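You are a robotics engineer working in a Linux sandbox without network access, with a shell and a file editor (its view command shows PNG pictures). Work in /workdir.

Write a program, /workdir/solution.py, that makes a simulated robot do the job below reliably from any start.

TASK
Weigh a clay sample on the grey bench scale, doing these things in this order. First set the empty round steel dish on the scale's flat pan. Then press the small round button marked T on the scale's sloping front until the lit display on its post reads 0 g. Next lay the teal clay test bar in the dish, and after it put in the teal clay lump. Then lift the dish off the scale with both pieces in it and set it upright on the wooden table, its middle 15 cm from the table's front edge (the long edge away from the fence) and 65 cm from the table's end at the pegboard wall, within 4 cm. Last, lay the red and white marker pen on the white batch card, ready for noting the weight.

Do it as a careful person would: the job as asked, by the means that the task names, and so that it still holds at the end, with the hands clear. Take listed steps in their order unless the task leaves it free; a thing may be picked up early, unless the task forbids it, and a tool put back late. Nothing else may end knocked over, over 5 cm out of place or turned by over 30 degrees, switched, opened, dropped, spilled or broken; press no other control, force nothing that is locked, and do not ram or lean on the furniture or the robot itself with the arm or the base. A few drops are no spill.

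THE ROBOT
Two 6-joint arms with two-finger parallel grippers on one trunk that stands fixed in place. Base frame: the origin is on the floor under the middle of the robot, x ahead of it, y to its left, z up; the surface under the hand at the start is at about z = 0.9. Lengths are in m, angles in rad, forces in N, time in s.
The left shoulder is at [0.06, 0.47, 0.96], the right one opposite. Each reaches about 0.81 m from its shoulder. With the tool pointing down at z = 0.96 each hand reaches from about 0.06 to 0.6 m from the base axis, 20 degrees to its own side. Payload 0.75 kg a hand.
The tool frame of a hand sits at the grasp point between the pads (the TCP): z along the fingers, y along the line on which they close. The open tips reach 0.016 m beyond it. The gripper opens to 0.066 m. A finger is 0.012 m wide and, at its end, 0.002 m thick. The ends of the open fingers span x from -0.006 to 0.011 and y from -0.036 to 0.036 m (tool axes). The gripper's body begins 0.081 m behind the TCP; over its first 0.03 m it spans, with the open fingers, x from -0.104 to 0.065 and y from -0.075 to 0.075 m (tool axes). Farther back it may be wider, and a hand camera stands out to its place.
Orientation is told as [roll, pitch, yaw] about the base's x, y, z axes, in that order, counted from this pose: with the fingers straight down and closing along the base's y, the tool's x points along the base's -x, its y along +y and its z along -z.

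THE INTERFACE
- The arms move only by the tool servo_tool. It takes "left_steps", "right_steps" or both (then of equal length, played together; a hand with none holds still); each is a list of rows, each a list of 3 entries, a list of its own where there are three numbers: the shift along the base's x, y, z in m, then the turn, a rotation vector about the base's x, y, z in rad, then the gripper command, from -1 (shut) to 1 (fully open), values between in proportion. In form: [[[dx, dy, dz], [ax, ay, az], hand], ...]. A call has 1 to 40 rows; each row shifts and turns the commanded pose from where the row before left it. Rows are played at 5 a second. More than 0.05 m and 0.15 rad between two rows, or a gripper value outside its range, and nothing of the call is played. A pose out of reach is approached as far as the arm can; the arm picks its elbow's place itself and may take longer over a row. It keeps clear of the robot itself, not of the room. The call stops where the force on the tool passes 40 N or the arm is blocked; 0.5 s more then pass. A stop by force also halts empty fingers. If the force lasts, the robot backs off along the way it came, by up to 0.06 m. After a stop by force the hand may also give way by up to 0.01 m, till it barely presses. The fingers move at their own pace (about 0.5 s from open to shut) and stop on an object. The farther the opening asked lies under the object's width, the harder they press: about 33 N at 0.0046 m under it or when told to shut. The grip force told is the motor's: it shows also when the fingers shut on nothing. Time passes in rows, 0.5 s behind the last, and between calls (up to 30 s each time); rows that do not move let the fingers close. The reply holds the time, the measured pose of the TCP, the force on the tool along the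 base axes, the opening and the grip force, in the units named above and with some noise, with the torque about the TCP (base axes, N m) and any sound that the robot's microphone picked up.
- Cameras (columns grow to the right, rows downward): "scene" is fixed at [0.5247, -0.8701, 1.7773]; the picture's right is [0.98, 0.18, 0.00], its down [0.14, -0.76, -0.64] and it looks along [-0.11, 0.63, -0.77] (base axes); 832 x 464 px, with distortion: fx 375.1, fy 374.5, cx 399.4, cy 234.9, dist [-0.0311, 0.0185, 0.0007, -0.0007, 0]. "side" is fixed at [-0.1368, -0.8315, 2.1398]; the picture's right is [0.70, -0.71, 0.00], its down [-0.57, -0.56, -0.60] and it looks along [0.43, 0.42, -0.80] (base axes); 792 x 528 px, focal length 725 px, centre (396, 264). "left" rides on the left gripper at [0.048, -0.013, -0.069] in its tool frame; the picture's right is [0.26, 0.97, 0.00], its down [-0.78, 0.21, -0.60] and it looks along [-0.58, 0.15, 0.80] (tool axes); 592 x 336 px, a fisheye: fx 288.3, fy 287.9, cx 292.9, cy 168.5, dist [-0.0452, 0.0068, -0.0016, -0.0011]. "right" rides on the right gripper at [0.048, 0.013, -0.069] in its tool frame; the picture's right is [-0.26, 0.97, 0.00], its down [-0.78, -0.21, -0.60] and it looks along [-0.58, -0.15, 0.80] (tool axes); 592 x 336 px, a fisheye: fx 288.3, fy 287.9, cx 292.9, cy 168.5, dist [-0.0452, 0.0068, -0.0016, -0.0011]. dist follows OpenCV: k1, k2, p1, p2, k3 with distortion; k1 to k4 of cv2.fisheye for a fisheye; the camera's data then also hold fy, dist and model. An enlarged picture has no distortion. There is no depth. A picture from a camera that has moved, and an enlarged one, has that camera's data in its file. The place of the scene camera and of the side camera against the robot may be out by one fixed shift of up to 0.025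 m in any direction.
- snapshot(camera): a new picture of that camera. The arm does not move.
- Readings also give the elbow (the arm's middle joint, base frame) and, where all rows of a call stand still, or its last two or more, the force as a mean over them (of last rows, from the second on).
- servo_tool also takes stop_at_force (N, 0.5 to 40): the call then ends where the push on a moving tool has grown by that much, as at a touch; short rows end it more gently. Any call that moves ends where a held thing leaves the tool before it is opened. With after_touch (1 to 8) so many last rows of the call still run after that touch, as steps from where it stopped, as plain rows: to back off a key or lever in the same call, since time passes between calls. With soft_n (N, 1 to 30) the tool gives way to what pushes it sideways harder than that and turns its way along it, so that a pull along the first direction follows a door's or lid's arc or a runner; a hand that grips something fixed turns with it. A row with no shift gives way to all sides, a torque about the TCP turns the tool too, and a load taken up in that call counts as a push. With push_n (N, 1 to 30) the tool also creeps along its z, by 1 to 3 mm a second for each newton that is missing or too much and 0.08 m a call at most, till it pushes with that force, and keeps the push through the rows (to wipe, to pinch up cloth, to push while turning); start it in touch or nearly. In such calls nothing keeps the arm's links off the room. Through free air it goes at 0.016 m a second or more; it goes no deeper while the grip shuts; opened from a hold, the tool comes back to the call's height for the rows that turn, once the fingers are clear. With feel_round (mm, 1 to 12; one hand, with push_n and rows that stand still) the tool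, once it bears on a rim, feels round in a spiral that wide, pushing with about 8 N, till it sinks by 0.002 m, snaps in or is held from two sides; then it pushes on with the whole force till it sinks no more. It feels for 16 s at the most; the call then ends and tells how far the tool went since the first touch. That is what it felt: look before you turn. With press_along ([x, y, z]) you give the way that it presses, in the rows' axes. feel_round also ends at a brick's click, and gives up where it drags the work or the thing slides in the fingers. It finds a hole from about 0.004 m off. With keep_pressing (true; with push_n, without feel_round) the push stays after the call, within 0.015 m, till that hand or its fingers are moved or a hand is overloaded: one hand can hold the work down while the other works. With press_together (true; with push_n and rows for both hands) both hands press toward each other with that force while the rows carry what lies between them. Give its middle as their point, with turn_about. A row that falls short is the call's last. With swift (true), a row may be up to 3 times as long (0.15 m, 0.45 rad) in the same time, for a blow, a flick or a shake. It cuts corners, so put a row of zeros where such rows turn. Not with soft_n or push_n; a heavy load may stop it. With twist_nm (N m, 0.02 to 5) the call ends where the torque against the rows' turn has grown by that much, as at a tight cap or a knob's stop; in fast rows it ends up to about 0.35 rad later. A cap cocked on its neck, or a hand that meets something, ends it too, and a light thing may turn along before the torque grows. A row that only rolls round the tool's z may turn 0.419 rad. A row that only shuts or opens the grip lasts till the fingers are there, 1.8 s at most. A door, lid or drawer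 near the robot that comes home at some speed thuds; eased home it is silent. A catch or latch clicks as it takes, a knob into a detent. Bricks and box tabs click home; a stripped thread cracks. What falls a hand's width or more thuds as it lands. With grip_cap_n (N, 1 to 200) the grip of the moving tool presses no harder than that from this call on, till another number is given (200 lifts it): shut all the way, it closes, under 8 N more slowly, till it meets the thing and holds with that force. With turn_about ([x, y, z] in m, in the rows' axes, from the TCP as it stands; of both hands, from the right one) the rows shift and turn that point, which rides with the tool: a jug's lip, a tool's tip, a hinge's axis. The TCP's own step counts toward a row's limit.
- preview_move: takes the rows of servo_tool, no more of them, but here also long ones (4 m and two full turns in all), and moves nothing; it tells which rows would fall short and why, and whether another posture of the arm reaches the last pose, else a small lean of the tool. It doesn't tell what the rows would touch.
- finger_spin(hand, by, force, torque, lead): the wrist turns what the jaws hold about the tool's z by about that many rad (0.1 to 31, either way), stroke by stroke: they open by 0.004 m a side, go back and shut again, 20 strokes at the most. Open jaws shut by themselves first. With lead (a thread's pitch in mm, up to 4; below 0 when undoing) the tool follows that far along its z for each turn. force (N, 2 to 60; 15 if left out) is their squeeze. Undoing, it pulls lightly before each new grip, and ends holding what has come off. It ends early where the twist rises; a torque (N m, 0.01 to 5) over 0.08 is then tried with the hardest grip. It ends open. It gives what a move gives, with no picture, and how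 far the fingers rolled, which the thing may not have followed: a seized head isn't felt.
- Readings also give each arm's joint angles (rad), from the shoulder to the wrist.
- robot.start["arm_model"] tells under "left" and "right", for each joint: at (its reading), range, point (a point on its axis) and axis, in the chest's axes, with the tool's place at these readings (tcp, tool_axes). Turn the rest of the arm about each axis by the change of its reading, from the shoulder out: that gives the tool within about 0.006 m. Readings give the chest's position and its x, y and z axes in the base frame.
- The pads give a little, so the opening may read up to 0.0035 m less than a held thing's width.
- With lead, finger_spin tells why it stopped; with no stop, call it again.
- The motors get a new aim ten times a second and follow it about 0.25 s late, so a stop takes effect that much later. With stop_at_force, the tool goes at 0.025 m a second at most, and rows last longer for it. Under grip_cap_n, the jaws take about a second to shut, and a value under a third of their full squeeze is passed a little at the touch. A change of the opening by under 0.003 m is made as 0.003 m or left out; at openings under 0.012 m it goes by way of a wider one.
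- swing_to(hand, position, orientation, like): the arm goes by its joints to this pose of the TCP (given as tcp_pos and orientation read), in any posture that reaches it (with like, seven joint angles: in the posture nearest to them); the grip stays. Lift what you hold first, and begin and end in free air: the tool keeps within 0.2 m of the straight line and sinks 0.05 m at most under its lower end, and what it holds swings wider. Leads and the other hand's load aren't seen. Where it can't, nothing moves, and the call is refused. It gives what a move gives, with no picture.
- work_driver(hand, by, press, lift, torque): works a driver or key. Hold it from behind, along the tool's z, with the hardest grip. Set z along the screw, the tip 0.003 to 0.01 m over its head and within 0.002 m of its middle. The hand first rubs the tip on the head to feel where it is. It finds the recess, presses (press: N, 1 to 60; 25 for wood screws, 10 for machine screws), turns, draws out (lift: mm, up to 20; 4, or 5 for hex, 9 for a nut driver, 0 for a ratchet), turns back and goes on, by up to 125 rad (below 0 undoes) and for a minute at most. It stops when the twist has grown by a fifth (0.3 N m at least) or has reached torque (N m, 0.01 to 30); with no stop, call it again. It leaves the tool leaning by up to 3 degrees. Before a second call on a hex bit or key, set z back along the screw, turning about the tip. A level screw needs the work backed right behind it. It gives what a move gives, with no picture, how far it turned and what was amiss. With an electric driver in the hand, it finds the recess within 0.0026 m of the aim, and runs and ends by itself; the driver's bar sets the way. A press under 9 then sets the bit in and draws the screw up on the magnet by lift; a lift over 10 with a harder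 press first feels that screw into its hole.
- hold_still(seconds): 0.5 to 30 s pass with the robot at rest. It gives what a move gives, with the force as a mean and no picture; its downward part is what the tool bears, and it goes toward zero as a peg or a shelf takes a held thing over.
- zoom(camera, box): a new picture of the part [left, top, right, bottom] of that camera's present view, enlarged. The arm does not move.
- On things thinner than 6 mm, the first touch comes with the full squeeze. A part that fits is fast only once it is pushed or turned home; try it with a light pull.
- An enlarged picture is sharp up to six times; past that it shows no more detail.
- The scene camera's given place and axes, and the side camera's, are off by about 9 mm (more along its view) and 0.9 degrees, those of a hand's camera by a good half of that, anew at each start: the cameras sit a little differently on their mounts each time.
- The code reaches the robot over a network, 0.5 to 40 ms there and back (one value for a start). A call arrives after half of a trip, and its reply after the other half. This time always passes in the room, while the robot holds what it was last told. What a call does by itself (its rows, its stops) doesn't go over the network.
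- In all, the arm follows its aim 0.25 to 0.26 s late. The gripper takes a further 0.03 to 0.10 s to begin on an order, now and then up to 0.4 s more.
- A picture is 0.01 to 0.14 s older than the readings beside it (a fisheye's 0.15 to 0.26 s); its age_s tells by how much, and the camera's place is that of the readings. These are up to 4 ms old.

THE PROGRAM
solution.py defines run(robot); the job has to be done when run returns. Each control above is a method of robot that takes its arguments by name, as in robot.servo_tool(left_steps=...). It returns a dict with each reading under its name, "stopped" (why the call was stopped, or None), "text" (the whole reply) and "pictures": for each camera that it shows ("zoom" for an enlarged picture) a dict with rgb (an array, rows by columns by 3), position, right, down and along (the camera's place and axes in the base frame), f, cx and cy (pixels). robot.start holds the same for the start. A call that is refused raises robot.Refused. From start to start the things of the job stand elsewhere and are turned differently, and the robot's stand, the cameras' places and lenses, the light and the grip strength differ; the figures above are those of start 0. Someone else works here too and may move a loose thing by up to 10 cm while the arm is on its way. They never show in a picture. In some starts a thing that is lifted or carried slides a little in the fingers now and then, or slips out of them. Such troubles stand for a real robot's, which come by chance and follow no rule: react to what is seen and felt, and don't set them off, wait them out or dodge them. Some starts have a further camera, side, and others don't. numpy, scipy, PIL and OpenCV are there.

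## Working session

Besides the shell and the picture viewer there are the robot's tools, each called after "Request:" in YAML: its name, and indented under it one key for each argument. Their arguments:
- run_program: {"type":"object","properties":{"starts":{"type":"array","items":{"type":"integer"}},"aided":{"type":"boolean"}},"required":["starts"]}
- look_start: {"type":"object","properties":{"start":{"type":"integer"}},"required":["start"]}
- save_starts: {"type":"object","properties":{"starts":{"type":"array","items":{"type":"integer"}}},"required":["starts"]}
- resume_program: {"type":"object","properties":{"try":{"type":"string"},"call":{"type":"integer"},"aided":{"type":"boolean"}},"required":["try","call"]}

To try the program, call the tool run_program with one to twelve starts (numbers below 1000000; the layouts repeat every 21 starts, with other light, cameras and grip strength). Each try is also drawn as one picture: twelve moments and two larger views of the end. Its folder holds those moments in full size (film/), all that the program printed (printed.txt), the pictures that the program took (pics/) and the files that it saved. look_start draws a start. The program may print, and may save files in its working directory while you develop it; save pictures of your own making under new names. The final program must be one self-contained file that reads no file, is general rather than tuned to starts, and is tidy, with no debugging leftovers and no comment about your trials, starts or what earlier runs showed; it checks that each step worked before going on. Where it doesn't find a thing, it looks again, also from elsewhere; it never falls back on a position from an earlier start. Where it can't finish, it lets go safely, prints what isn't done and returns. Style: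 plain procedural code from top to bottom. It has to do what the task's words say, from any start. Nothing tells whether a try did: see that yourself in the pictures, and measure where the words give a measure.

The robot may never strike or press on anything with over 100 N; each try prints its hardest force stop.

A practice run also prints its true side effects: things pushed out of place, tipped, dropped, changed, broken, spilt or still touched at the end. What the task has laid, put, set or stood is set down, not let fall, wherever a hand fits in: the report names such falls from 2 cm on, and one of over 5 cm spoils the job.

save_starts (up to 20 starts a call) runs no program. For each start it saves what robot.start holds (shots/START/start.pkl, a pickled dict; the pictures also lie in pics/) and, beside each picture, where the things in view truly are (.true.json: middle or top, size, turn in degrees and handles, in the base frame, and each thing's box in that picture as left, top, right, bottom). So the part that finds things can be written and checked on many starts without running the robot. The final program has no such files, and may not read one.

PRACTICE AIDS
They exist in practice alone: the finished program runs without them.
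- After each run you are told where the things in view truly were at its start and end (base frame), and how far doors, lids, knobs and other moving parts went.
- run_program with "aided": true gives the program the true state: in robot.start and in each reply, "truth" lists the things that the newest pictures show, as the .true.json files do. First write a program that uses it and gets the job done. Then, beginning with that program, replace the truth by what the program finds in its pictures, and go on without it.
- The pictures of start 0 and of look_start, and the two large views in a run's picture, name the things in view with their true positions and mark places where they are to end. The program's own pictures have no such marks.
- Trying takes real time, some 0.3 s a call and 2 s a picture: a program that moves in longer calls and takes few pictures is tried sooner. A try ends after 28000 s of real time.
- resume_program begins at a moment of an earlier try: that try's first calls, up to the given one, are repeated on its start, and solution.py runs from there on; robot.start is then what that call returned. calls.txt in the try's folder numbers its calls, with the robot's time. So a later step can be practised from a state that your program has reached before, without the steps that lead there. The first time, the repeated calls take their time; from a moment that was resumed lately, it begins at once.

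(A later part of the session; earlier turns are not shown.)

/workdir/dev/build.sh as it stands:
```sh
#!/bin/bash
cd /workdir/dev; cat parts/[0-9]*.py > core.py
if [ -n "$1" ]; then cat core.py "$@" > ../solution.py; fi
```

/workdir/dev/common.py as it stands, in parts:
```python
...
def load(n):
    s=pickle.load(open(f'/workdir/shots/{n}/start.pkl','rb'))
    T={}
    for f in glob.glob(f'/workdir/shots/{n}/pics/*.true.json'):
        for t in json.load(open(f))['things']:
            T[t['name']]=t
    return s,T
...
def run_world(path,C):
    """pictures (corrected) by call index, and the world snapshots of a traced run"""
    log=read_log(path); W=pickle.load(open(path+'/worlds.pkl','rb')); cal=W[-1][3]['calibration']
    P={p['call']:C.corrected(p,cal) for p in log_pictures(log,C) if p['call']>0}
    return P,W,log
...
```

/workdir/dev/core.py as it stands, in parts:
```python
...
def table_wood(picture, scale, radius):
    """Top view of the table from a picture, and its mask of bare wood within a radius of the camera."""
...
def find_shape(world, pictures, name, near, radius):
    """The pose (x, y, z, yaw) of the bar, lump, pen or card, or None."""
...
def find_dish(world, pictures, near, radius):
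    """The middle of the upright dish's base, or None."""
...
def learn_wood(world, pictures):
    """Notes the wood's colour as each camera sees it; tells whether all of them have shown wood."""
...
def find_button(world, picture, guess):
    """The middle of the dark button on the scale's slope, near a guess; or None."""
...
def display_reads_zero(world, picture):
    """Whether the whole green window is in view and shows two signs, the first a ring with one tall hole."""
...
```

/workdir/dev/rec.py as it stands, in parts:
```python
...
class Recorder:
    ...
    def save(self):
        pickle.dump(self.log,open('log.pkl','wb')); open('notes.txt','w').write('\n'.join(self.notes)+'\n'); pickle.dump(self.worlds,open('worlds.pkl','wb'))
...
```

```bash
cd /workdir/dev; export OMP_NUM_THREADS=1 OPENBLAS_NUM_THREADS=1; cat > t84.py <<'EOF'
from common import *
import core as C, sys, glob, collections
cv2.setNumThreads(1)
GAINS={'none':(1,1,1),'orange':(1.33,0.95,0.76),'blue':(0.76,1.0,1.3),'green':(0.88,1.15,0.92),'purple':(1.12,0.87,1.12),'bright':(1.4,1.4,1.4),'dark':(0.6,0.6,0.6)}
res=collections.defaultdict(lambda:[0,0])
for path in sorted(glob.glob('/workdir/runs/033_*'))[int(sys.argv[1])::2]:
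    if '6075' in path: continue
    P,W,log=run_world(path,C)
    for gname,g in GAINS.items():
        Q={n:dict(p,rgb=np.clip(p['rgb']*np.array(g),0,255).astype(np.uint8),cache={}) for n,p in P.items() if p['camera'] in C.SHOULDER}
        w0=dict(W[0][3],wood={}); S=[p for n,p in Q.items() if n<=W[0][0]][::2]
        for p in S: C.table_wood(p,w0['scale'],0.5)
        if not C.learn_wood(w0,S): print(path,gname,'no wood'); continue
        for n,fn,a,w in W:
            if n not in Q: continue
            w=dict(w,wood=w0['wood']); p=Q[n]
            if fn=='find' and len(a)==3:
                key=a[0]; ok=(C.find_dish(w,[p],a[1],a[2]) if key=='dish' else C.find_shape(w,[p],a[0],a[1],a[2])) if key!='dish' or gname in('none','bright','dark') else None
                ok=ok is not None
            elif fn=='find_button': key='button'; ok=C.find_button(w,p,a[0]) is not None
            elif fn=='display_reads_zero': key='display'; ok=C.display_reads_zero(w,p)
            else: continue
            res[gname,key][0]+=ok; res[gname,key][1]+=1
pickle.dump(dict(res),open('t84_%s.pkl'%sys.argv[1],'wb'))
EOF
cat > t85.py <<'EOF'
import pickle,numpy as np
A,B=[pickle.load(open('t84_%d.pkl'%k,'rb')) for k in (0,1)]
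for g in dict.fromkeys(k[0] for k in A): print('%-7s'%g,'  '.join('%s %d/%d'%(k[1],*np.add(A[k],B.get(k,[0,0]))) for k in sorted(A) if k[0]==g))
EOF
time (python t84.py 0 & python t84.py 1; wait); python t85.py
```

```text
none    bar 62/62  button 7/7  card 16/16  dish 69/69  display 7/7  lump 47/47  pen 19/19
orange  bar 52/62  button 7/7  card 13/16  dish 0/69  display 7/7  lump 45/47  pen 15/19
blue    bar 62/62  button 7/7  card 13/16  dish 0/69  display 7/7  lump 47/47  pen 15/19
green   bar 62/62  button 7/7  card 13/16  dish 0/69  display 7/7  lump 47/47  pen 18/19
purple  bar 62/62  button 7/7  card 16/16  dish 0/69  display 7/7  lump 47/47  pen 19/19
bright  bar 51/62  button 7/7  card 13/16  dish 69/69  display 7/7  lump 45/47  pen 15/19
dark    bar 62/62  button 7/7  card 11/16  dish 69/69  display 7/7  lump 47/47  pen 16/19
real	3m1.507s
user	5m4.860s
sys	0m1.522s
```

```bash
cd /workdir/dev; export OMP_NUM_THREADS=1 OPENBLAS_NUM_THREADS=1; sed -i "s/^            res\[gname,key\]\[0\]+=ok/            if not ok and key!='dish': miss[path[-4:],gname,p['camera'],str(w0['wood'][p['camera']].round(2))].append(key)\n            res[gname,key][0]+=ok/; s/^res=/miss=collections.defaultdict(list); res=/; s/if key!='dish' or gname in('none','bright','dark')/if key!='dish'/" t84.py; echo 'for k,v in miss.items(): print(*k,dict(collections.Counter(v)))' >> t84.py; (python t84.py 0 & python t84.py 1; wait)
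```

```text
5002 orange left [  0.76  -0.15 186.05] {'bar': 2, 'lump': 2}
5002 bright left [  0.17  -0.13 241.17] {'bar': 2, 'lump': 2}
6017 orange right [  0.61  -0.12 195.39] {'bar': 8, 'card': 3, 'pen': 4}
6017 blue right [ -0.37  -0.19 196.92] {'card': 3, 'pen': 4}
6017 green right [  0.1   -0.65 190.06] {'card': 3, 'pen': 1}
6017 bright right [  0.02  -0.02 253.24] {'card': 3, 'pen': 4}
6017 dark right [  0.14  -0.17 116.24] {'card': 3, 'pen': 1}
6047 bright right [  0.25  -0.15 233.23] {'bar': 7}
5009 bright left [  0.31  -0.19 226.63] {'bar': 1}
6065 dark right [ 0.52 -0.07 92.17] {'card': 2, 'pen': 2}
6085 bright left [  0.26  -0.19 231.32] {'bar': 1}
```

```bash
cd /workdir/dev; ./build.sh; python lint.py core.py; wc -l core.py; cp core.py ../solution.py; cp core.py final_v2.py; diff final_v1.py core.py | head -200
```

```text
unused top: []
lambdas [312, 325, 326, 330, 378, 962, 1201, 1833, 478, 920, 925, 960]
1965 core.py
297,304c297,305
< def scale_score(pictures, scale, blur):
<     """A function that scores poses of the scale near a given one."""
<     outlines = [scale_outline(to_scale(scale, p["position"])) for p in pictures]
< 
<     def score(poses):
<         return np.mean([edge_fit(p, posed(poses, points), posed(poses * [0, 0, 0, 1], tangents), blur).mean(-1)
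<                         for p, (points, tangents) in zip(pictures, outlines)], 0)
<     return score
---
> def scale_score(pictures, near, blur, strictness, poses):
>     """How well poses of the scale near a given one fit; the strictness weighs its worst direction of edges."""
>     scores = []
>     for picture in pictures:
>         points, tangents = scale_outline(to_scale(near, picture["position"]))
>         fits = edge_fit(picture, posed(poses, points), posed(poses * [0, 0, 0, 1], tangents), blur)
>         worst = np.min([fits[:, np.abs(tangents).argmax(1) == axis].mean(-1) for axis in range(3)], 0)
>         scores.append((1 - strictness) * fits.mean(-1) + strictness * worst)
>     return np.mean(scores, 0)
307c308
< def refine_scale(pictures, scale, step):
---
> def refine_scale(pictures, scale):
310,312c311,313
<     for blur, size in ((3.0, step), (1.2, step / 3)):
<         pose, fit = best_near(scale_score(pictures, scale, blur), pose, [size, size, 0, 3 * size], 3)
<     return pose[[0, 1, 3]], fit
---
>     for blur, step in ((3.0, 0.008), (1.2, 0.0027)):
>         pose, _ = best_near(lambda p: scale_score(pictures, scale, blur, 0.0, p), pose, [step, step, 0, 3 * step], 3)
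>     return pose[[0, 1, 3]], scale_score(pictures, scale, 1.2, 0.5, pose[None])[0]
320d320
<         score = scale_score([picture], (0.6, y + 0.1, 0), blur)
322,324c322,324
<                           np.radians(np.arange(-24, 25, 8)))
<         scores = score(poses)
<         found += [(scores[k], poses[k, [0, 1, 3]]) for k in np.argsort(-scores)[:3]]
---
>                           np.radians(np.arange(-24, 25, 6)))
>         scores = scale_score([picture], (0.6, y + 0.1, 0), blur, 0.6, poses)
>         found += [(scores[k], poses[k, [0, 1, 3]]) for k in np.argsort(-scores)[:5]]
326c326
<     return max((refine_scale([picture], scale, 0.008) for _, scale in found[:5]), key=lambda f: f[1])
---
>     return max((refine_scale([picture], scale) for _, scale in found[:10]), key=lambda f: f[1])
383,386c383,385
<     """Chroma and brightness of the wood: the commonest warm colour in a region of a top view."""
<     colour, level = chroma(view[region]), view[region].mean(-1)
<     warm = (level > 60) & (colour[:, 0] > 0.15)
<     if warm.sum() < 500:
---
>     """Chroma and brightness of the wood: the commonest light colour in a region of a top view."""
>     light = view[region & (view.mean(-1) > 60)][::5]
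>     if len(light) < 100:
388,389c387,390
<     warm &= colour[:, 0] > np.percentile(colour[warm, 0], 75) - 0.12
<     return np.median(colour[warm], 0), np.median(level[warm])
---
>     colour, level = chroma(light), light.mean(-1)
>     alike = (np.abs(colour - colour[::len(light) // 100, None]) < (0.09, 0.06)).all(-1)
>     wood = alike[(alike @ level).argmax()]
>     return np.median(colour[wood], 0), np.median(level[wood])
757a759,760
>         shaded = (warm < -0.12) & (purple < 0.08) & (level > 0.1) & (level < 0.36)
>         teal |= shaded & grown(shrunk(teal & (level > 0.4), 3), 41)
759a763
>         white |= (image.max(-1) > 243) & (image[..., 2] > 1.35 * wood[2] * np.exp(-wood[0] / 2))
1289c1293
<     world["scale"], _ = refine_scale(fixed, find_scale(fixed)[0], 0.008)
---
>     world["scale"], _ = refine_scale(fixed, find_scale(fixed)[0])
```

Request:
run_program:
  starts: [7001,7002,7003,7004,7005,7006,7007,7008,7009,7010,7011,7012]

```text
start 7001: the program ran to its end; ended at 583 s after 285 calls; force stops 0; side effects: none; picture: runs/034_start7001/film.png
truly, at the start (base frame, m): steel parts dish middle [0.546, 0.269, 0.921], turned -113.0 degrees; bench scale pan top [0.51, -0.066, 1.005], turned -90.0 degrees; bench scale tare button middle [0.346, -0.126, 0.964], slid to -0.0 (shut 0.0, open 0.002); clay test bar middle [0.52, -0.296, 0.912], turned -90.0 degrees; clay lump middle [0.458, -0.294, 0.909], turned -26.0 degrees; side table top [0.585, 0.18, 0.9], turned -90.0 degrees; marker pen middle [0.559, -0.429, 0.909], turned -87.0 degrees; batch card middle [0.676, -0.337, 0.901], turned 73.0 degrees; bench scale middle [0.49, -0.066, 1.11], turned -90.0 degrees
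truly, at the end (base frame, m): steel parts dish middle [0.369, 0.33, 0.921], turned -155.0 degrees; bench scale pan top [0.51, -0.066, 1.005], turned -90.0 degrees; bench scale tare button middle [0.346, -0.126, 0.964], slid to -0.0 (shut 0.0, open 0.002); clay test bar middle [0.379, 0.325, 0.926], turned -118.0 degrees; clay lump middle [0.337, 0.329, 0.923], turned 173.0 degrees; side table top [0.585, 0.18, 0.9], turned -90.0 degrees; marker pen middle [0.673, -0.338, 0.911], turned -122.0 degrees; batch card middle [0.675, -0.337, 0.901], turned 73.0 degrees
truly, parts that move: bench scale tare button slides from 0 (shut) to 2 (open) mm: -0 at the start, -0 to 2 on the way, -0 at the end
The job is done.

start 7002: the program ran to its end; ended at 559 s after 276 calls; force stops 0; side effects: none; picture: runs/034_start7002/film.png
truly, at the start (base frame, m): steel parts dish middle [0.621, 0.269, 0.921], turned -90.0 degrees; bench scale pan top [0.51, -0.067, 1.005], turned -90.0 degrees; bench scale tare button middle [0.346, -0.127, 0.964], slid to -0.0 (shut 0.0, open 0.002); clay test bar middle [0.49, -0.288, 0.912], turned 131.0 degrees; clay lump middle [0.382, -0.298, 0.909], turned -40.0 degrees; side table top [0.585, 0.03, 0.9], turned -90.0 degrees; marker pen middle [0.489, -0.516, 0.909], turned 34.0 degrees; batch card middle [0.643, -0.477, 0.901], turned -175.0 degrees; bench scale middle [0.49, -0.067, 1.11], turned -90.0 degrees
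truly, at the end (base frame, m): steel parts dish middle [0.374, 0.185, 0.921], turned -112.0 degrees; bench scale pan top [0.51, -0.067, 1.005], turned -90.0 degrees; bench scale tare button middle [0.346, -0.127, 0.964], slid to -0.0 (shut 0.0, open 0.002); clay test bar middle [0.373, 0.194, 0.926], turned 24.0 degrees; clay lump middle [0.368, 0.148, 0.923], turned -104.0 degrees; marker pen middle [0.641, -0.478, 0.911], turned 5.0 degrees; batch card middle [0.641, -0.476, 0.901], turned -175.0 degrees
truly, parts that move: bench scale tare button slides from 0 (shut) to 2 (open) mm: -0 at the start, -0 to 2 on the way, -0 at the end
The job is done.

start 7003: the program ran to its end; ended at 657 s after 318 calls; force stops 0; side effects: none; picture: runs/034_start7003/film.png
truly, at the start (base frame, m): steel parts dish middle [0.719, 0.363, 0.921], turned 167.0 degrees; bench scale pan top [0.568, -0.01, 1.005], turned -90.0 degrees; bench scale tare button middle [0.404, -0.07, 0.964], slid to -0.0 (shut 0.0, open 0.002); clay test bar middle [0.565, -0.288, 0.912], turned -14.0 degrees; clay lump middle [0.46, -0.226, 0.909], turned 57.0 degrees; side table top [0.585, 0.13, 0.9], turned -90.0 degrees; marker pen middle [0.556, -0.416, 0.909], turned -69.0 degrees; batch card middle [0.711, -0.318, 0.901], turned 104.0 degrees; bench scale middle [0.548, -0.01, 1.11], turned -90.0 degrees
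truly, at the end (base frame, m): steel parts dish middle [0.368, 0.274, 0.921], turned -165.0 degrees; bench scale pan top [0.568, -0.01, 1.005], turned -90.0 degrees; bench scale tare button middle [0.404, -0.07, 0.964], slid to -0.0 (shut 0.0, open 0.002); clay test bar middle [0.375, 0.278, 0.926], turned 120.0 degrees; clay lump middle [0.34, 0.255, 0.923], turned 21.0 degrees; side table top [0.585, 0.13, 0.9], turned -90.0 degrees; marker pen middle [0.712, -0.319, 0.911], turned -14.0 degrees; batch card middle [0.709, -0.32, 0.901], turned 105.0 degrees
truly, parts that move: bench scale tare button slides from 0 (shut) to 2 (open) mm: -0 at the start, -0 to 2 on the way, -0 at the end
The job is done.

start 7004: the program ran to its end; ended at 638 s after 315 calls; force stops 0; side effects: none; picture: runs/034_start7004/film.png
truly, at the start (base frame, m): steel parts dish middle [0.64, 0.155, 0.921], turned 30.0 degrees; bench scale pan top [0.56, -0.124, 1.005], turned -90.0 degrees; bench scale tare button middle [0.396, -0.184, 0.964], slid to -0.0 (shut 0.0, open 0.002); clay test bar middle [0.561, -0.367, 0.912], turned 158.0 degrees; clay lump middle [0.333, -0.329, 0.909], turned 32.0 degrees; marker pen middle [0.69, -0.429, 0.909], turned -101.0 degrees; batch card middle [0.819, -0.416, 0.901], turned 122.0 degrees; bench scale middle [0.54, -0.124, 1.11], turned -90.0 degrees
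truly, at the end (base frame, m): steel parts dish middle [0.422, 0.233, 0.921], turned 37.0 degrees; bench scale pan top [0.56, -0.124, 1.005], turned -90.0 degrees; bench scale tare button middle [0.396, -0.184, 0.964], slid to -0.0 (shut 0.0, open 0.002); clay test bar middle [0.409, 0.24, 0.926], turned 58.0 degrees; clay lump middle [0.435, 0.204, 0.923], turned 104.0 degrees; side table top [0.635, 0.08, 0.9], turned -90.0 degrees; marker pen middle [0.794, -0.412, 0.912], turned -178.0 degrees; batch card middle [0.822, -0.416, 0.901], turned 122.0 degrees
truly, parts that move: bench scale tare button slides from 0 (shut) to 2 (open) mm: -0 at the start, -0 to 2 on the way, -0 at the end
The job is done.

start 7005: the program ran to its end; ended at 565 s after 282 calls; force stops 0; side effects: none; picture: runs/034_start7005/film.png
truly, at the start (base frame, m): steel parts dish middle [0.547, 0.346, 0.921], turned -88.0 degrees; bench scale pan top [0.51, 0.028, 1.005], turned -90.0 degrees; bench scale tare button middle [0.346, -0.032, 0.964], slid to -0.0 (shut 0.0, open 0.002); clay test bar middle [0.392, -0.215, 0.912], turned 52.0 degrees; clay lump middle [0.413, -0.328, 0.909], turned -159.0 degrees; marker pen middle [0.549, -0.365, 0.909], turned -159.0 degrees; batch card middle [0.778, -0.209, 0.901], turned 113.0 degrees
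truly, at the end (base frame, m): steel parts dish middle [0.37, 0.28, 0.921], turned -63.0 degrees; bench scale pan top [0.51, 0.028, 1.005], turned -90.0 degrees; bench scale tare button middle [0.346, -0.032, 0.964], slid to -0.0 (shut 0.0, open 0.002); clay test bar middle [0.378, 0.291, 0.926], turned 134.0 degrees; clay lump middle [0.361, 0.253, 0.923], turned 62.0 degrees; marker pen middle [0.762, -0.212, 0.91], turned -155.0 degrees; batch card middle [0.78, -0.21, 0.901], turned 113.0 degrees
truly, parts that move: bench scale tare button slides from 0 (shut) to 2 (open) mm: -0 at the start, -0 to 2 on the way, -0 at the end
The job is done.

start 7006: the program ran to its end; ended at 639 s after 314 calls; force stops 0; side effects: none; picture: runs/034_start7006/film.png
truly, at the start (base frame, m): steel parts dish middle [0.676, 0.277, 0.921], turned 148.0 degrees; bench scale pan top [0.555, -0.01, 1.005], turned -90.0 degrees; bench scale tare button middle [0.391, -0.07, 0.964], slid to -0.0 (shut 0.0, open 0.002); clay test bar middle [0.564, -0.27, 0.912], turned 36.0 degrees; clay lump middle [0.438, -0.274, 0.909], turned 16.0 degrees; side table top [0.585, 0.13, 0.9], turned -90.0 degrees; marker pen middle [0.597, -0.44, 0.909], turned -26.0 degrees; batch card middle [0.772, -0.267, 0.901], turned 68.0 degrees; bench scale middle [0.535, -0.01, 1.11], turned -90.0 degrees
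truly, at the end (base frame, m): steel parts dish middle [0.366, 0.274, 0.921], turned 171.0 degrees; bench scale pan top [0.555, -0.01, 1.005], turned -90.0 degrees; bench scale tare button middle [0.391, -0.07, 0.964], slid to -0.0 (shut 0.0, open 0.002); clay test bar middle [0.371, 0.279, 0.926], turned 132.0 degrees; clay lump middle [0.355, 0.241, 0.923], turned -119.0 degrees; side table top [0.585, 0.13, 0.9], turned -90.0 degrees; marker pen middle [0.754, -0.283, 0.911], turned 23.0 degrees; batch card middle [0.767, -0.268, 0.901], turned 68.0 degrees
truly, parts that move: bench scale tare button slides from 0 (shut) to 2 (open) mm: -0 at the start, -0 to 2 on the way, -0 at the end
The job is done.

start 7007: the program ran to its end; ended at 737 s after 367 calls; force stops 0; side effects: none; picture: runs/034_start7007/film.png
truly, at the start (base frame, m): steel parts dish middle [0.665, 0.23, 0.921], turned 179.0 degrees; bench scale pan top [0.646, -0.11, 1.005], turned -90.0 degrees; bench scale tare button middle [0.482, -0.17, 0.964], slid to -0.0 (shut 0.0, open 0.002); clay test bar middle [0.626, -0.345, 0.912], turned 103.0 degrees; clay lump middle [0.517, -0.46, 0.909], turned 41.0 degrees; marker pen middle [0.63, -0.524, 0.909], turned -85.0 degrees; batch card middle [0.721, -0.463, 0.901], turned 109.0 degrees; bench scale middle [0.626, -0.11, 1.11], turned -90.0 degrees
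truly, at the end (base frame, m): steel parts dish middle [0.373, 0.18, 0.921], turned 156.0 degrees; bench scale pan top [0.646, -0.11, 1.005], turned -90.0 degrees; bench scale tare button middle [0.482, -0.17, 0.964], slid to -0.0 (shut 0.0, open 0.002); clay test bar middle [0.384, 0.181, 0.926], turned 118.0 degrees; clay lump middle [0.359, 0.149, 0.923], turned -130.0 degrees; marker pen middle [0.719, -0.464, 0.912], turned -26.0 degrees; batch card middle [0.722, -0.464, 0.901], turned 109.0 degrees
truly, parts that move: bench scale tare button slides from 0 (shut) to 2 (open) mm: -0 at the start, -0 to 2 on the way, -0 at the end
The job is done.

start 7008: the program ran to its end; ended at 571 s after 298 calls; force stops 0; side effects: none; picture: runs/034_start7008/film.png
truly, at the start (base frame, m): steel parts dish middle [0.469, 0.446, 0.921], turned 38.0 degrees; bench scale pan top [0.449, 0.04, 1.005], turned -90.0 degrees; bench scale tare button middle [0.285, -0.02, 0.964], slid to -0.0 (shut 0.0, open 0.002); clay test bar middle [0.464, -0.236, 0.912], turned -15.0 degrees; clay lump middle [0.316, -0.195, 0.909], turned 100.0 degrees; marker pen middle [0.395, -0.381, 0.909], turned -49.0 degrees; batch card middle [0.653, -0.226, 0.901], turned 21.0 degrees; bench scale middle [0.429, 0.04, 1.11], turned -90.0 degrees
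truly, at the end (base frame, m): steel parts dish middle [0.369, 0.329, 0.921], turned 28.0 degrees; bench scale pan top [0.449, 0.04, 1.005], turned -90.0 degrees; bench scale tare button middle [0.285, -0.02, 0.964], slid to -0.0 (shut 0.0, open 0.002); clay test bar middle [0.36, 0.332, 0.926], turned 75.0 degrees; clay lump middle [0.395, 0.307, 0.923], turned 125.0 degrees; side table top [0.585, 0.18, 0.9], turned -90.0 degrees; marker pen middle [0.656, -0.233, 0.911], turned 22.0 degrees; batch card middle [0.653, -0.229, 0.901], turned 21.0 degrees
truly, parts that move: bench scale tare button slides from 0 (shut) to 2 (open) mm: -0 at the start, -0 to 2 on the way, -0 at the end
The job is done.

start 7009: the program ran to its end; ended at 653 s after 329 calls; force stops 0; side effects: none; picture: runs/034_start7009/film.png
truly, at the start (base frame, m): steel parts dish middle [0.761, 0.229, 0.921], turned 98.0 degrees; bench scale pan top [0.61, -0.041, 1.005], turned -90.0 degrees; bench scale tare button middle [0.446, -0.101, 0.964], slid to -0.0 (shut 0.0, open 0.002); clay test bar middle [0.641, -0.386, 0.912], turned -163.0 degrees; clay lump middle [0.428, -0.275, 0.909], turned 13.0 degrees; side table top [0.685, 0.13, 0.9], turned -90.0 degrees; marker pen middle [0.528, -0.473, 0.909], turned -77.0 degrees; batch card middle [0.795, -0.373, 0.901], turned -174.0 degrees; bench scale middle [0.59, -0.041, 1.11], turned -90.0 degrees
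truly, at the end (base frame, m): steel parts dish middle [0.477, 0.29, 0.921], turned 116.0 degrees; bench scale pan top [0.61, -0.041, 1.005], turned -90.0 degrees; bench scale tare button middle [0.446, -0.101, 0.964], slid to -0.0 (shut 0.0, open 0.002); clay test bar middle [0.487, 0.289, 0.926], turned -68.0 degrees; clay lump middle [0.45, 0.273, 0.923], turned 89.0 degrees; side table top [0.685, 0.13, 0.9], turned -90.0 degrees; marker pen middle [0.778, -0.374, 0.911], turned 7.0 degrees; batch card middle [0.795, -0.371, 0.901], turned -174.0 degrees
truly, parts that move: bench scale tare button slides from 0 (shut) to 2 (open) mm: -0 at the start, -0 to 2 on the way, -0 at the end
The job is done.

start 7010: the program ran to its end; ended at 454 s after 217 calls; force stops 0; side effects: none; picture: runs/034_start7010/film.png
truly, at the start (base frame, m): steel parts dish middle [0.755, 0.325, 0.921], turned -173.0 degrees; bench scale pan top [0.621, -0.06, 1.005], turned -90.0 degrees; bench scale tare button middle [0.457, -0.12, 0.964], slid to -0.0 (shut 0.0, open 0.002); clay test bar middle [0.581, -0.398, 0.912], turned -79.0 degrees; clay lump middle [0.543, -0.275, 0.909], turned -104.0 degrees; marker pen middle [0.7, -0.5, 0.909], turned -110.0 degrees; batch card middle [0.805, -0.32, 0.901], turned 128.0 degrees; bench scale middle [0.601, -0.06, 1.11], turned -90.0 degrees
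truly, at the end (base frame, m): steel parts dish middle [0.642, -0.055, 1.026], turned 160.0 degrees; bench scale pan top [0.621, -0.06, 1.005], turned -90.0 degrees; bench scale tare button middle [0.457, -0.12, 0.964], slid to -0.0 (shut 0.0, open 0.002); clay test bar middle [0.581, -0.398, 0.912], turned -79.0 degrees; clay lump middle [0.543, -0.275, 0.909], turned -104.0 degrees; side table top [0.635, 0.08, 0.9], turned -90.0 degrees; marker pen middle [0.7, -0.5, 0.909], turned -110.0 degrees; batch card middle [0.805, -0.32, 0.901], turned 128.0 degrees
truly, parts that move: bench scale tare button slides from 0 (shut) to 2 (open) mm: -0 at the start, -0 to 2 on the way, -0 at the end
Not done: lay the bar in the dish; put the lump in the dish; set the dish on the table; lay the pen on the card.

start 7011: the program ran to its end; ended at 576 s after 284 calls; force stops 0; side effects: none; picture: runs/034_start7011/film.png
truly, at the start (base frame, m): steel parts dish middle [0.729, 0.332, 0.921], turned -103.0 degrees; bench scale pan top [0.584, -0.01, 1.005], turned -90.0 degrees; bench scale tare button middle [0.42, -0.07, 0.964], slid to -0.0 (shut 0.0, open 0.002); clay test bar middle [0.576, -0.234, 0.912], turned -124.0 degrees; clay lump middle [0.481, -0.243, 0.909], turned -54.0 degrees; marker pen middle [0.473, -0.388, 0.909], turned -116.0 degrees; batch card middle [0.756, -0.345, 0.901], turned -86.0 degrees; bench scale middle [0.564, -0.01, 1.11], turned -90.0 degrees
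truly, at the end (base frame, m): steel parts dish middle [0.37, 0.282, 0.921], turned 179.0 degrees; bench scale pan top [0.584, -0.01, 1.005], turned -90.0 degrees; bench scale tare button middle [0.42, -0.07, 0.964], slid to -0.0 (shut 0.0, open 0.002); clay test bar middle [0.376, 0.263, 0.926], turned -166.0 degrees; clay lump middle [0.378, 0.321, 0.923], turned -166.0 degrees; side table top [0.585, 0.13, 0.9], turned -90.0 degrees; marker pen middle [0.752, -0.342, 0.911], turned -160.0 degrees; batch card middle [0.75, -0.343, 0.901], turned -86.0 degrees
truly, parts that move: bench scale tare button slides from 0 (shut) to 2 (open) mm: -0 at the start, -0 to 2 on the way, -0 at the end
The job is done.

start 7012: the program ran to its end; ended at 658 s after 328 calls; force stops 0; side effects: none; picture: runs/034_start7012/film.png
truly, at the start (base frame, m): steel parts dish middle [0.591, 0.177, 0.921], turned 178.0 degrees; bench scale pan top [0.56, -0.149, 1.005], turned -90.0 degrees; bench scale tare button middle [0.396, -0.209, 0.964], slid to -0.0 (shut 0.0, open 0.002); clay test bar middle [0.515, -0.38, 0.912], turned 48.0 degrees; clay lump middle [0.339, -0.397, 0.909], turned 135.0 degrees; side table top [0.635, 0.18, 0.9], turned -90.0 degrees; marker pen middle [0.439, -0.529, 0.909], turned 129.0 degrees; batch card middle [0.709, -0.526, 0.901], turned 132.0 degrees; bench scale middle [0.54, -0.149, 1.11], turned -90.0 degrees
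truly, at the end (base frame, m): steel parts dish middle [0.421, 0.331, 0.921], turned -140.0 degrees; bench scale pan top [0.56, -0.149, 1.005], turned -90.0 degrees; bench scale tare button middle [0.396, -0.209, 0.964], slid to -0.0 (shut 0.0, open 0.002); clay test bar middle [0.407, 0.333, 0.926], turned 87.0 degrees; clay lump middle [0.446, 0.312, 0.923], turned 143.0 degrees; side table top [0.635, 0.18, 0.9], turned -90.0 degrees; marker pen middle [0.71, -0.529, 0.911], turned 147.0 degrees; batch card middle [0.705, -0.531, 0.901], turned 133.0 degrees
truly, parts that move: bench scale tare button slides from 0 (shut) to 2 (open) mm: -0 at the start, -0 to 2 on the way, -0 at the end
The job is done.
```

```bash
cd /workdir/runs/034_start7010; cat printed.txt; ls; ls pics | tail -60; tail -70 calls.txt | cut -c1-220; for d in ../034_*; do echo $d; cat $d/printed.txt; done
```

```text
Not done: lay the bar in the dish; put the lump in the dish; set the dish on the table; lay the pen on the card.
calls.txt
film
film.png
pics
printed.txt
solution.py
098_left.json
098_left.png
124_left.json
124_left.png
130_right.json
130_right.png
132_scene.json
132_scene.png
134_side.json
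134_side.png
161_right.json
161_right.png
166_right.json
166_right.png
179_right.json
179_right.png
182_right.json
182_right.png
185_right.json
185_right.png
189_right.json
189_right.png
192_right.json
192_right.png
195_right.json
195_right.png
198_right.json
198_right.png
202_right.json
202_right.png
205_right.json
205_right.png
208_right.json
208_right.png
211_right.json
211_right.png
215_right.json
215_right.png
218_right.json
218_right.png
221_right.json
221_right.png
224_right.json
224_right.png
228_right.json
228_right.png
231_right.json
231_right.png
234_right.json
234_right.png
237_right.json
237_right.png
240_right.json
240_right.png
244_right.json
244_right.png
247_right.json
247_right.png
250_right.json
250_right.png
148 333.3 s servo_tool
149 334.5 s hold_still
150 334.5 s snapshot
151 339.1 s servo_tool
152 340.3 s hold_still
153 340.3 s snapshot
154 343.4 s servo_tool
155 344.6 s hold_still
156 344.7 s snapshot
157 347.5 s servo_tool
158 348.7 s hold_still
159 348.7 s snapshot
160 354.7 s servo_tool
161 355.9 s hold_still
162 355.9 s snapshot
163 359.4 s servo_tool
164 360.6 s hold_still
165 360.6 s snapshot
166 364.0 s servo_tool
167 365.2 s hold_still
168 365.2 s snapshot
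169 370.2 s servo_tool
170 371.4 s hold_still
171 371.4 s snapshot
172 375.1 s servo_tool
173 376.3 s hold_still
174 376.3 s snapshot
175 379.6 s servo_tool
176 380.8 s hold_still
177 380.9 s snapshot
178 385.9 s servo_tool
179 387.1 s hold_still
180 387.1 s snapshot
181 390.5 s servo_tool
182 391.7 s hold_still
183 391.7 s snapshot
184 395.0 s servo_tool
185 396.2 s hold_still
186 396.2 s snapshot
187 401.9 s servo_tool
188 403.1 s hold_still
189 403.1 s snapshot
190 406.6 s servo_tool
191 407.8 s hold_still
192 407.8 s snapshot
193 411.0 s servo_tool
194 412.2 s hold_still
195 412.2 s snapshot
196 417.0 s servo_tool
197 418.2 s hold_still
198 418.2 s snapshot
199 421.6 s servo_tool
200 422.8 s hold_still
201 422.8 s snapshot
202 426.1 s servo_tool
203 427.3 s hold_still
204 427.3 s snapshot
205 432.3 s servo_tool
206 433.5 s hold_still
207 433.5 s snapshot
208 436.9 s servo_tool
209 438.1 s hold_still
210 438.1 s snapshot
211 441.5 s servo_tool
212 442.7 s hold_still
213 442.7 s snapshot
214 448.2 s servo_tool
215 449.4 s hold_still
216 449.4 s snapshot
217 454.1 s servo_tool
../034_start7001
The job is done.
../034_start7002
The job is done.
../034_start7003
The job is done.
../034_start7004
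The job is done.
../034_start7005
The job is done.
../034_start7006
The job is done.
../034_start7007
The job is done.
../034_start7008
The job is done.
../034_start7009
The job is done.
../034_start7010
Not done: lay the bar in the dish; put the lump in the dish; set the dish on the table; lay the pen on the card.
../034_start7011
The job is done.
../034_start7012
The job is done.
```

View /workdir/runs/034_start7010/film.png

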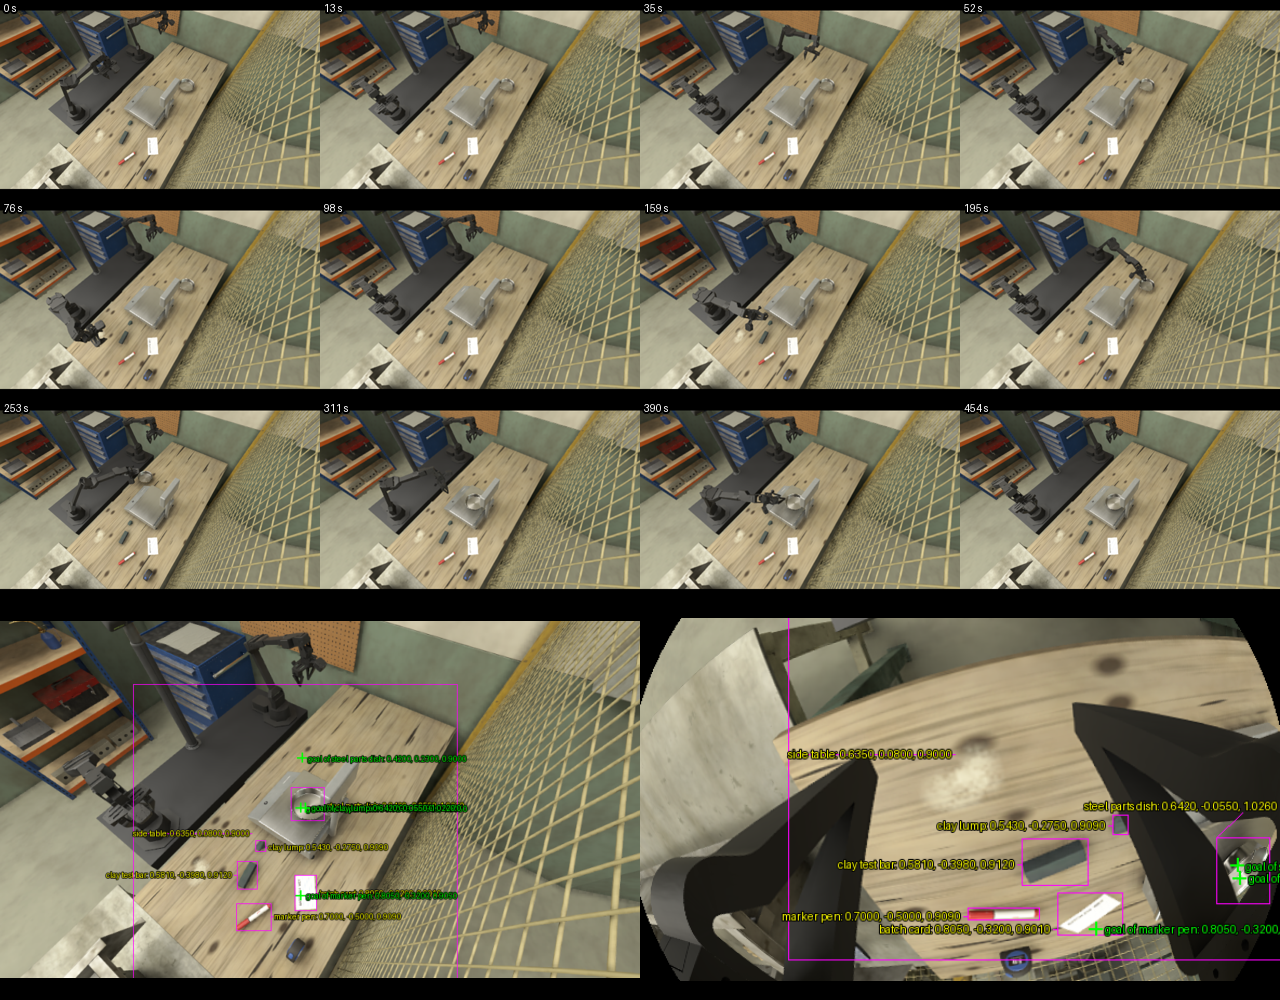

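```bash
cd /workdir/runs/034_start7010; ls pics/*.png; sed -n 110,150p calls.txt; python -c "
from PIL import Image
import glob
fs=sorted(glob.glob('pics/*right.png'))
print(fs)
fs=fs[:16]
W=Image.new('RGB',(592*3,336*((len(fs)+2)//3)))
for i,f in enumerate(fs): W.paste(Image.open(f),(592*(i%3),336*(i//3)))
W.save('/tmp/m.png')"
```

```text
pics/000_left.png
pics/000_right.png
pics/000_scene.png
pics/000_side.png
pics/002_scene.png
pics/004_side.png
pics/007_left.png
pics/013_left.png
pics/017_left.png
pics/020_left.png
pics/026_left.png
pics/030_left.png
pics/034_left.png
pics/038_left.png
pics/043_right.png
pics/047_right.png
pics/051_right.png
pics/056_right.png
pics/060_right.png
pics/063_right.png
pics/067_right.png
pics/071_scene.png
pics/073_side.png
pics/077_left.png
pics/082_right.png
pics/086_right.png
pics/091_left.png
pics/098_left.png
pics/124_left.png
pics/130_right.png
pics/132_scene.png
pics/134_side.png
pics/161_right.png
pics/166_right.png
pics/179_right.png
pics/182_right.png
pics/185_right.png
pics/189_right.png
pics/192_right.png
pics/195_right.png
pics/198_right.png
pics/202_right.png
pics/205_right.png
pics/208_right.png
pics/211_right.png
pics/215_right.png
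pics/218_right.png
pics/221_right.png
pics/224_right.png
pics/228_right.png
pics/231_right.png
pics/234_right.png
pics/237_right.png
pics/240_right.png
pics/244_right.png
pics/247_right.png
pics/250_right.png
110 255.6 s servo_tool
111 256.7 s servo_tool
112 257.8 s servo_tool
113 259.5 s servo_tool
114 260.8 s servo_tool
115 261.9 s servo_tool
116 264.2 s servo_tool
117 265.9 s servo_tool
118 269.1 s servo_tool
119 273.4 s servo_tool
120 275.1 s servo_tool
121 276.2 s servo_tool
122 277.3 s servo_tool
123 278.4 s servo_tool
124 280.1 s servo_tool
125 281.4 s servo_tool
126 286.2 s servo_tool
127 291.2 s servo_tool
128 292.9 s servo_tool
129 295.2 s servo_tool
130 296.7 s servo_tool
131 298.1 s servo_tool
132 299.6 s servo_tool
133 300.8 s hold_still
134 300.8 s snapshot
135 311.2 s servo_tool
136 312.5 s servo_tool
137 313.7 s hold_still
138 313.7 s snapshot
139 314.8 s servo_tool
140 316.3 s servo_tool
141 317.5 s servo_tool
142 318.8 s servo_tool
143 323.7 s servo_tool
144 325.6 s servo_tool
145 327.1 s servo_tool
146 328.2 s servo_tool
147 329.6 s servo_tool
148 333.3 s servo_tool
149 334.5 s hold_still
150 334.5 s snapshot
['pics/000_right.png', 'pics/043_right.png', 'pics/047_right.png', 'pics/051_right.png', 'pics/056_right.png', 'pics/060_right.png', 'pics/063_right.png', 'pics/067_right.png', 'pics/082_right.png', 'pics/086_right.png', 'pics/130_right.png', 'pics/161_right.png', 'pics/166_right.png', 'pics/179_right.png', 'pics/182_right.png', 'pics/185_right.png', 'pics/189_right.png', 'pics/192_right.png', 'pics/195_right.png', 'pics/198_right.png', 'pics/202_right.png', 'pics/205_right.png', 'pics/208_right.png', 'pics/211_right.png', 'pics/215_right.png', 'pics/218_right.png', 'pics/221_right.png', 'pics/224_right.png', 'pics/228_right.png', 'pics/231_right.png',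 'pics/234_right.png', 'pics/237_right.png', 'pics/240_right.png', 'pics/244_right.png', 'pics/247_right.png', 'pics/250_right.png']
```

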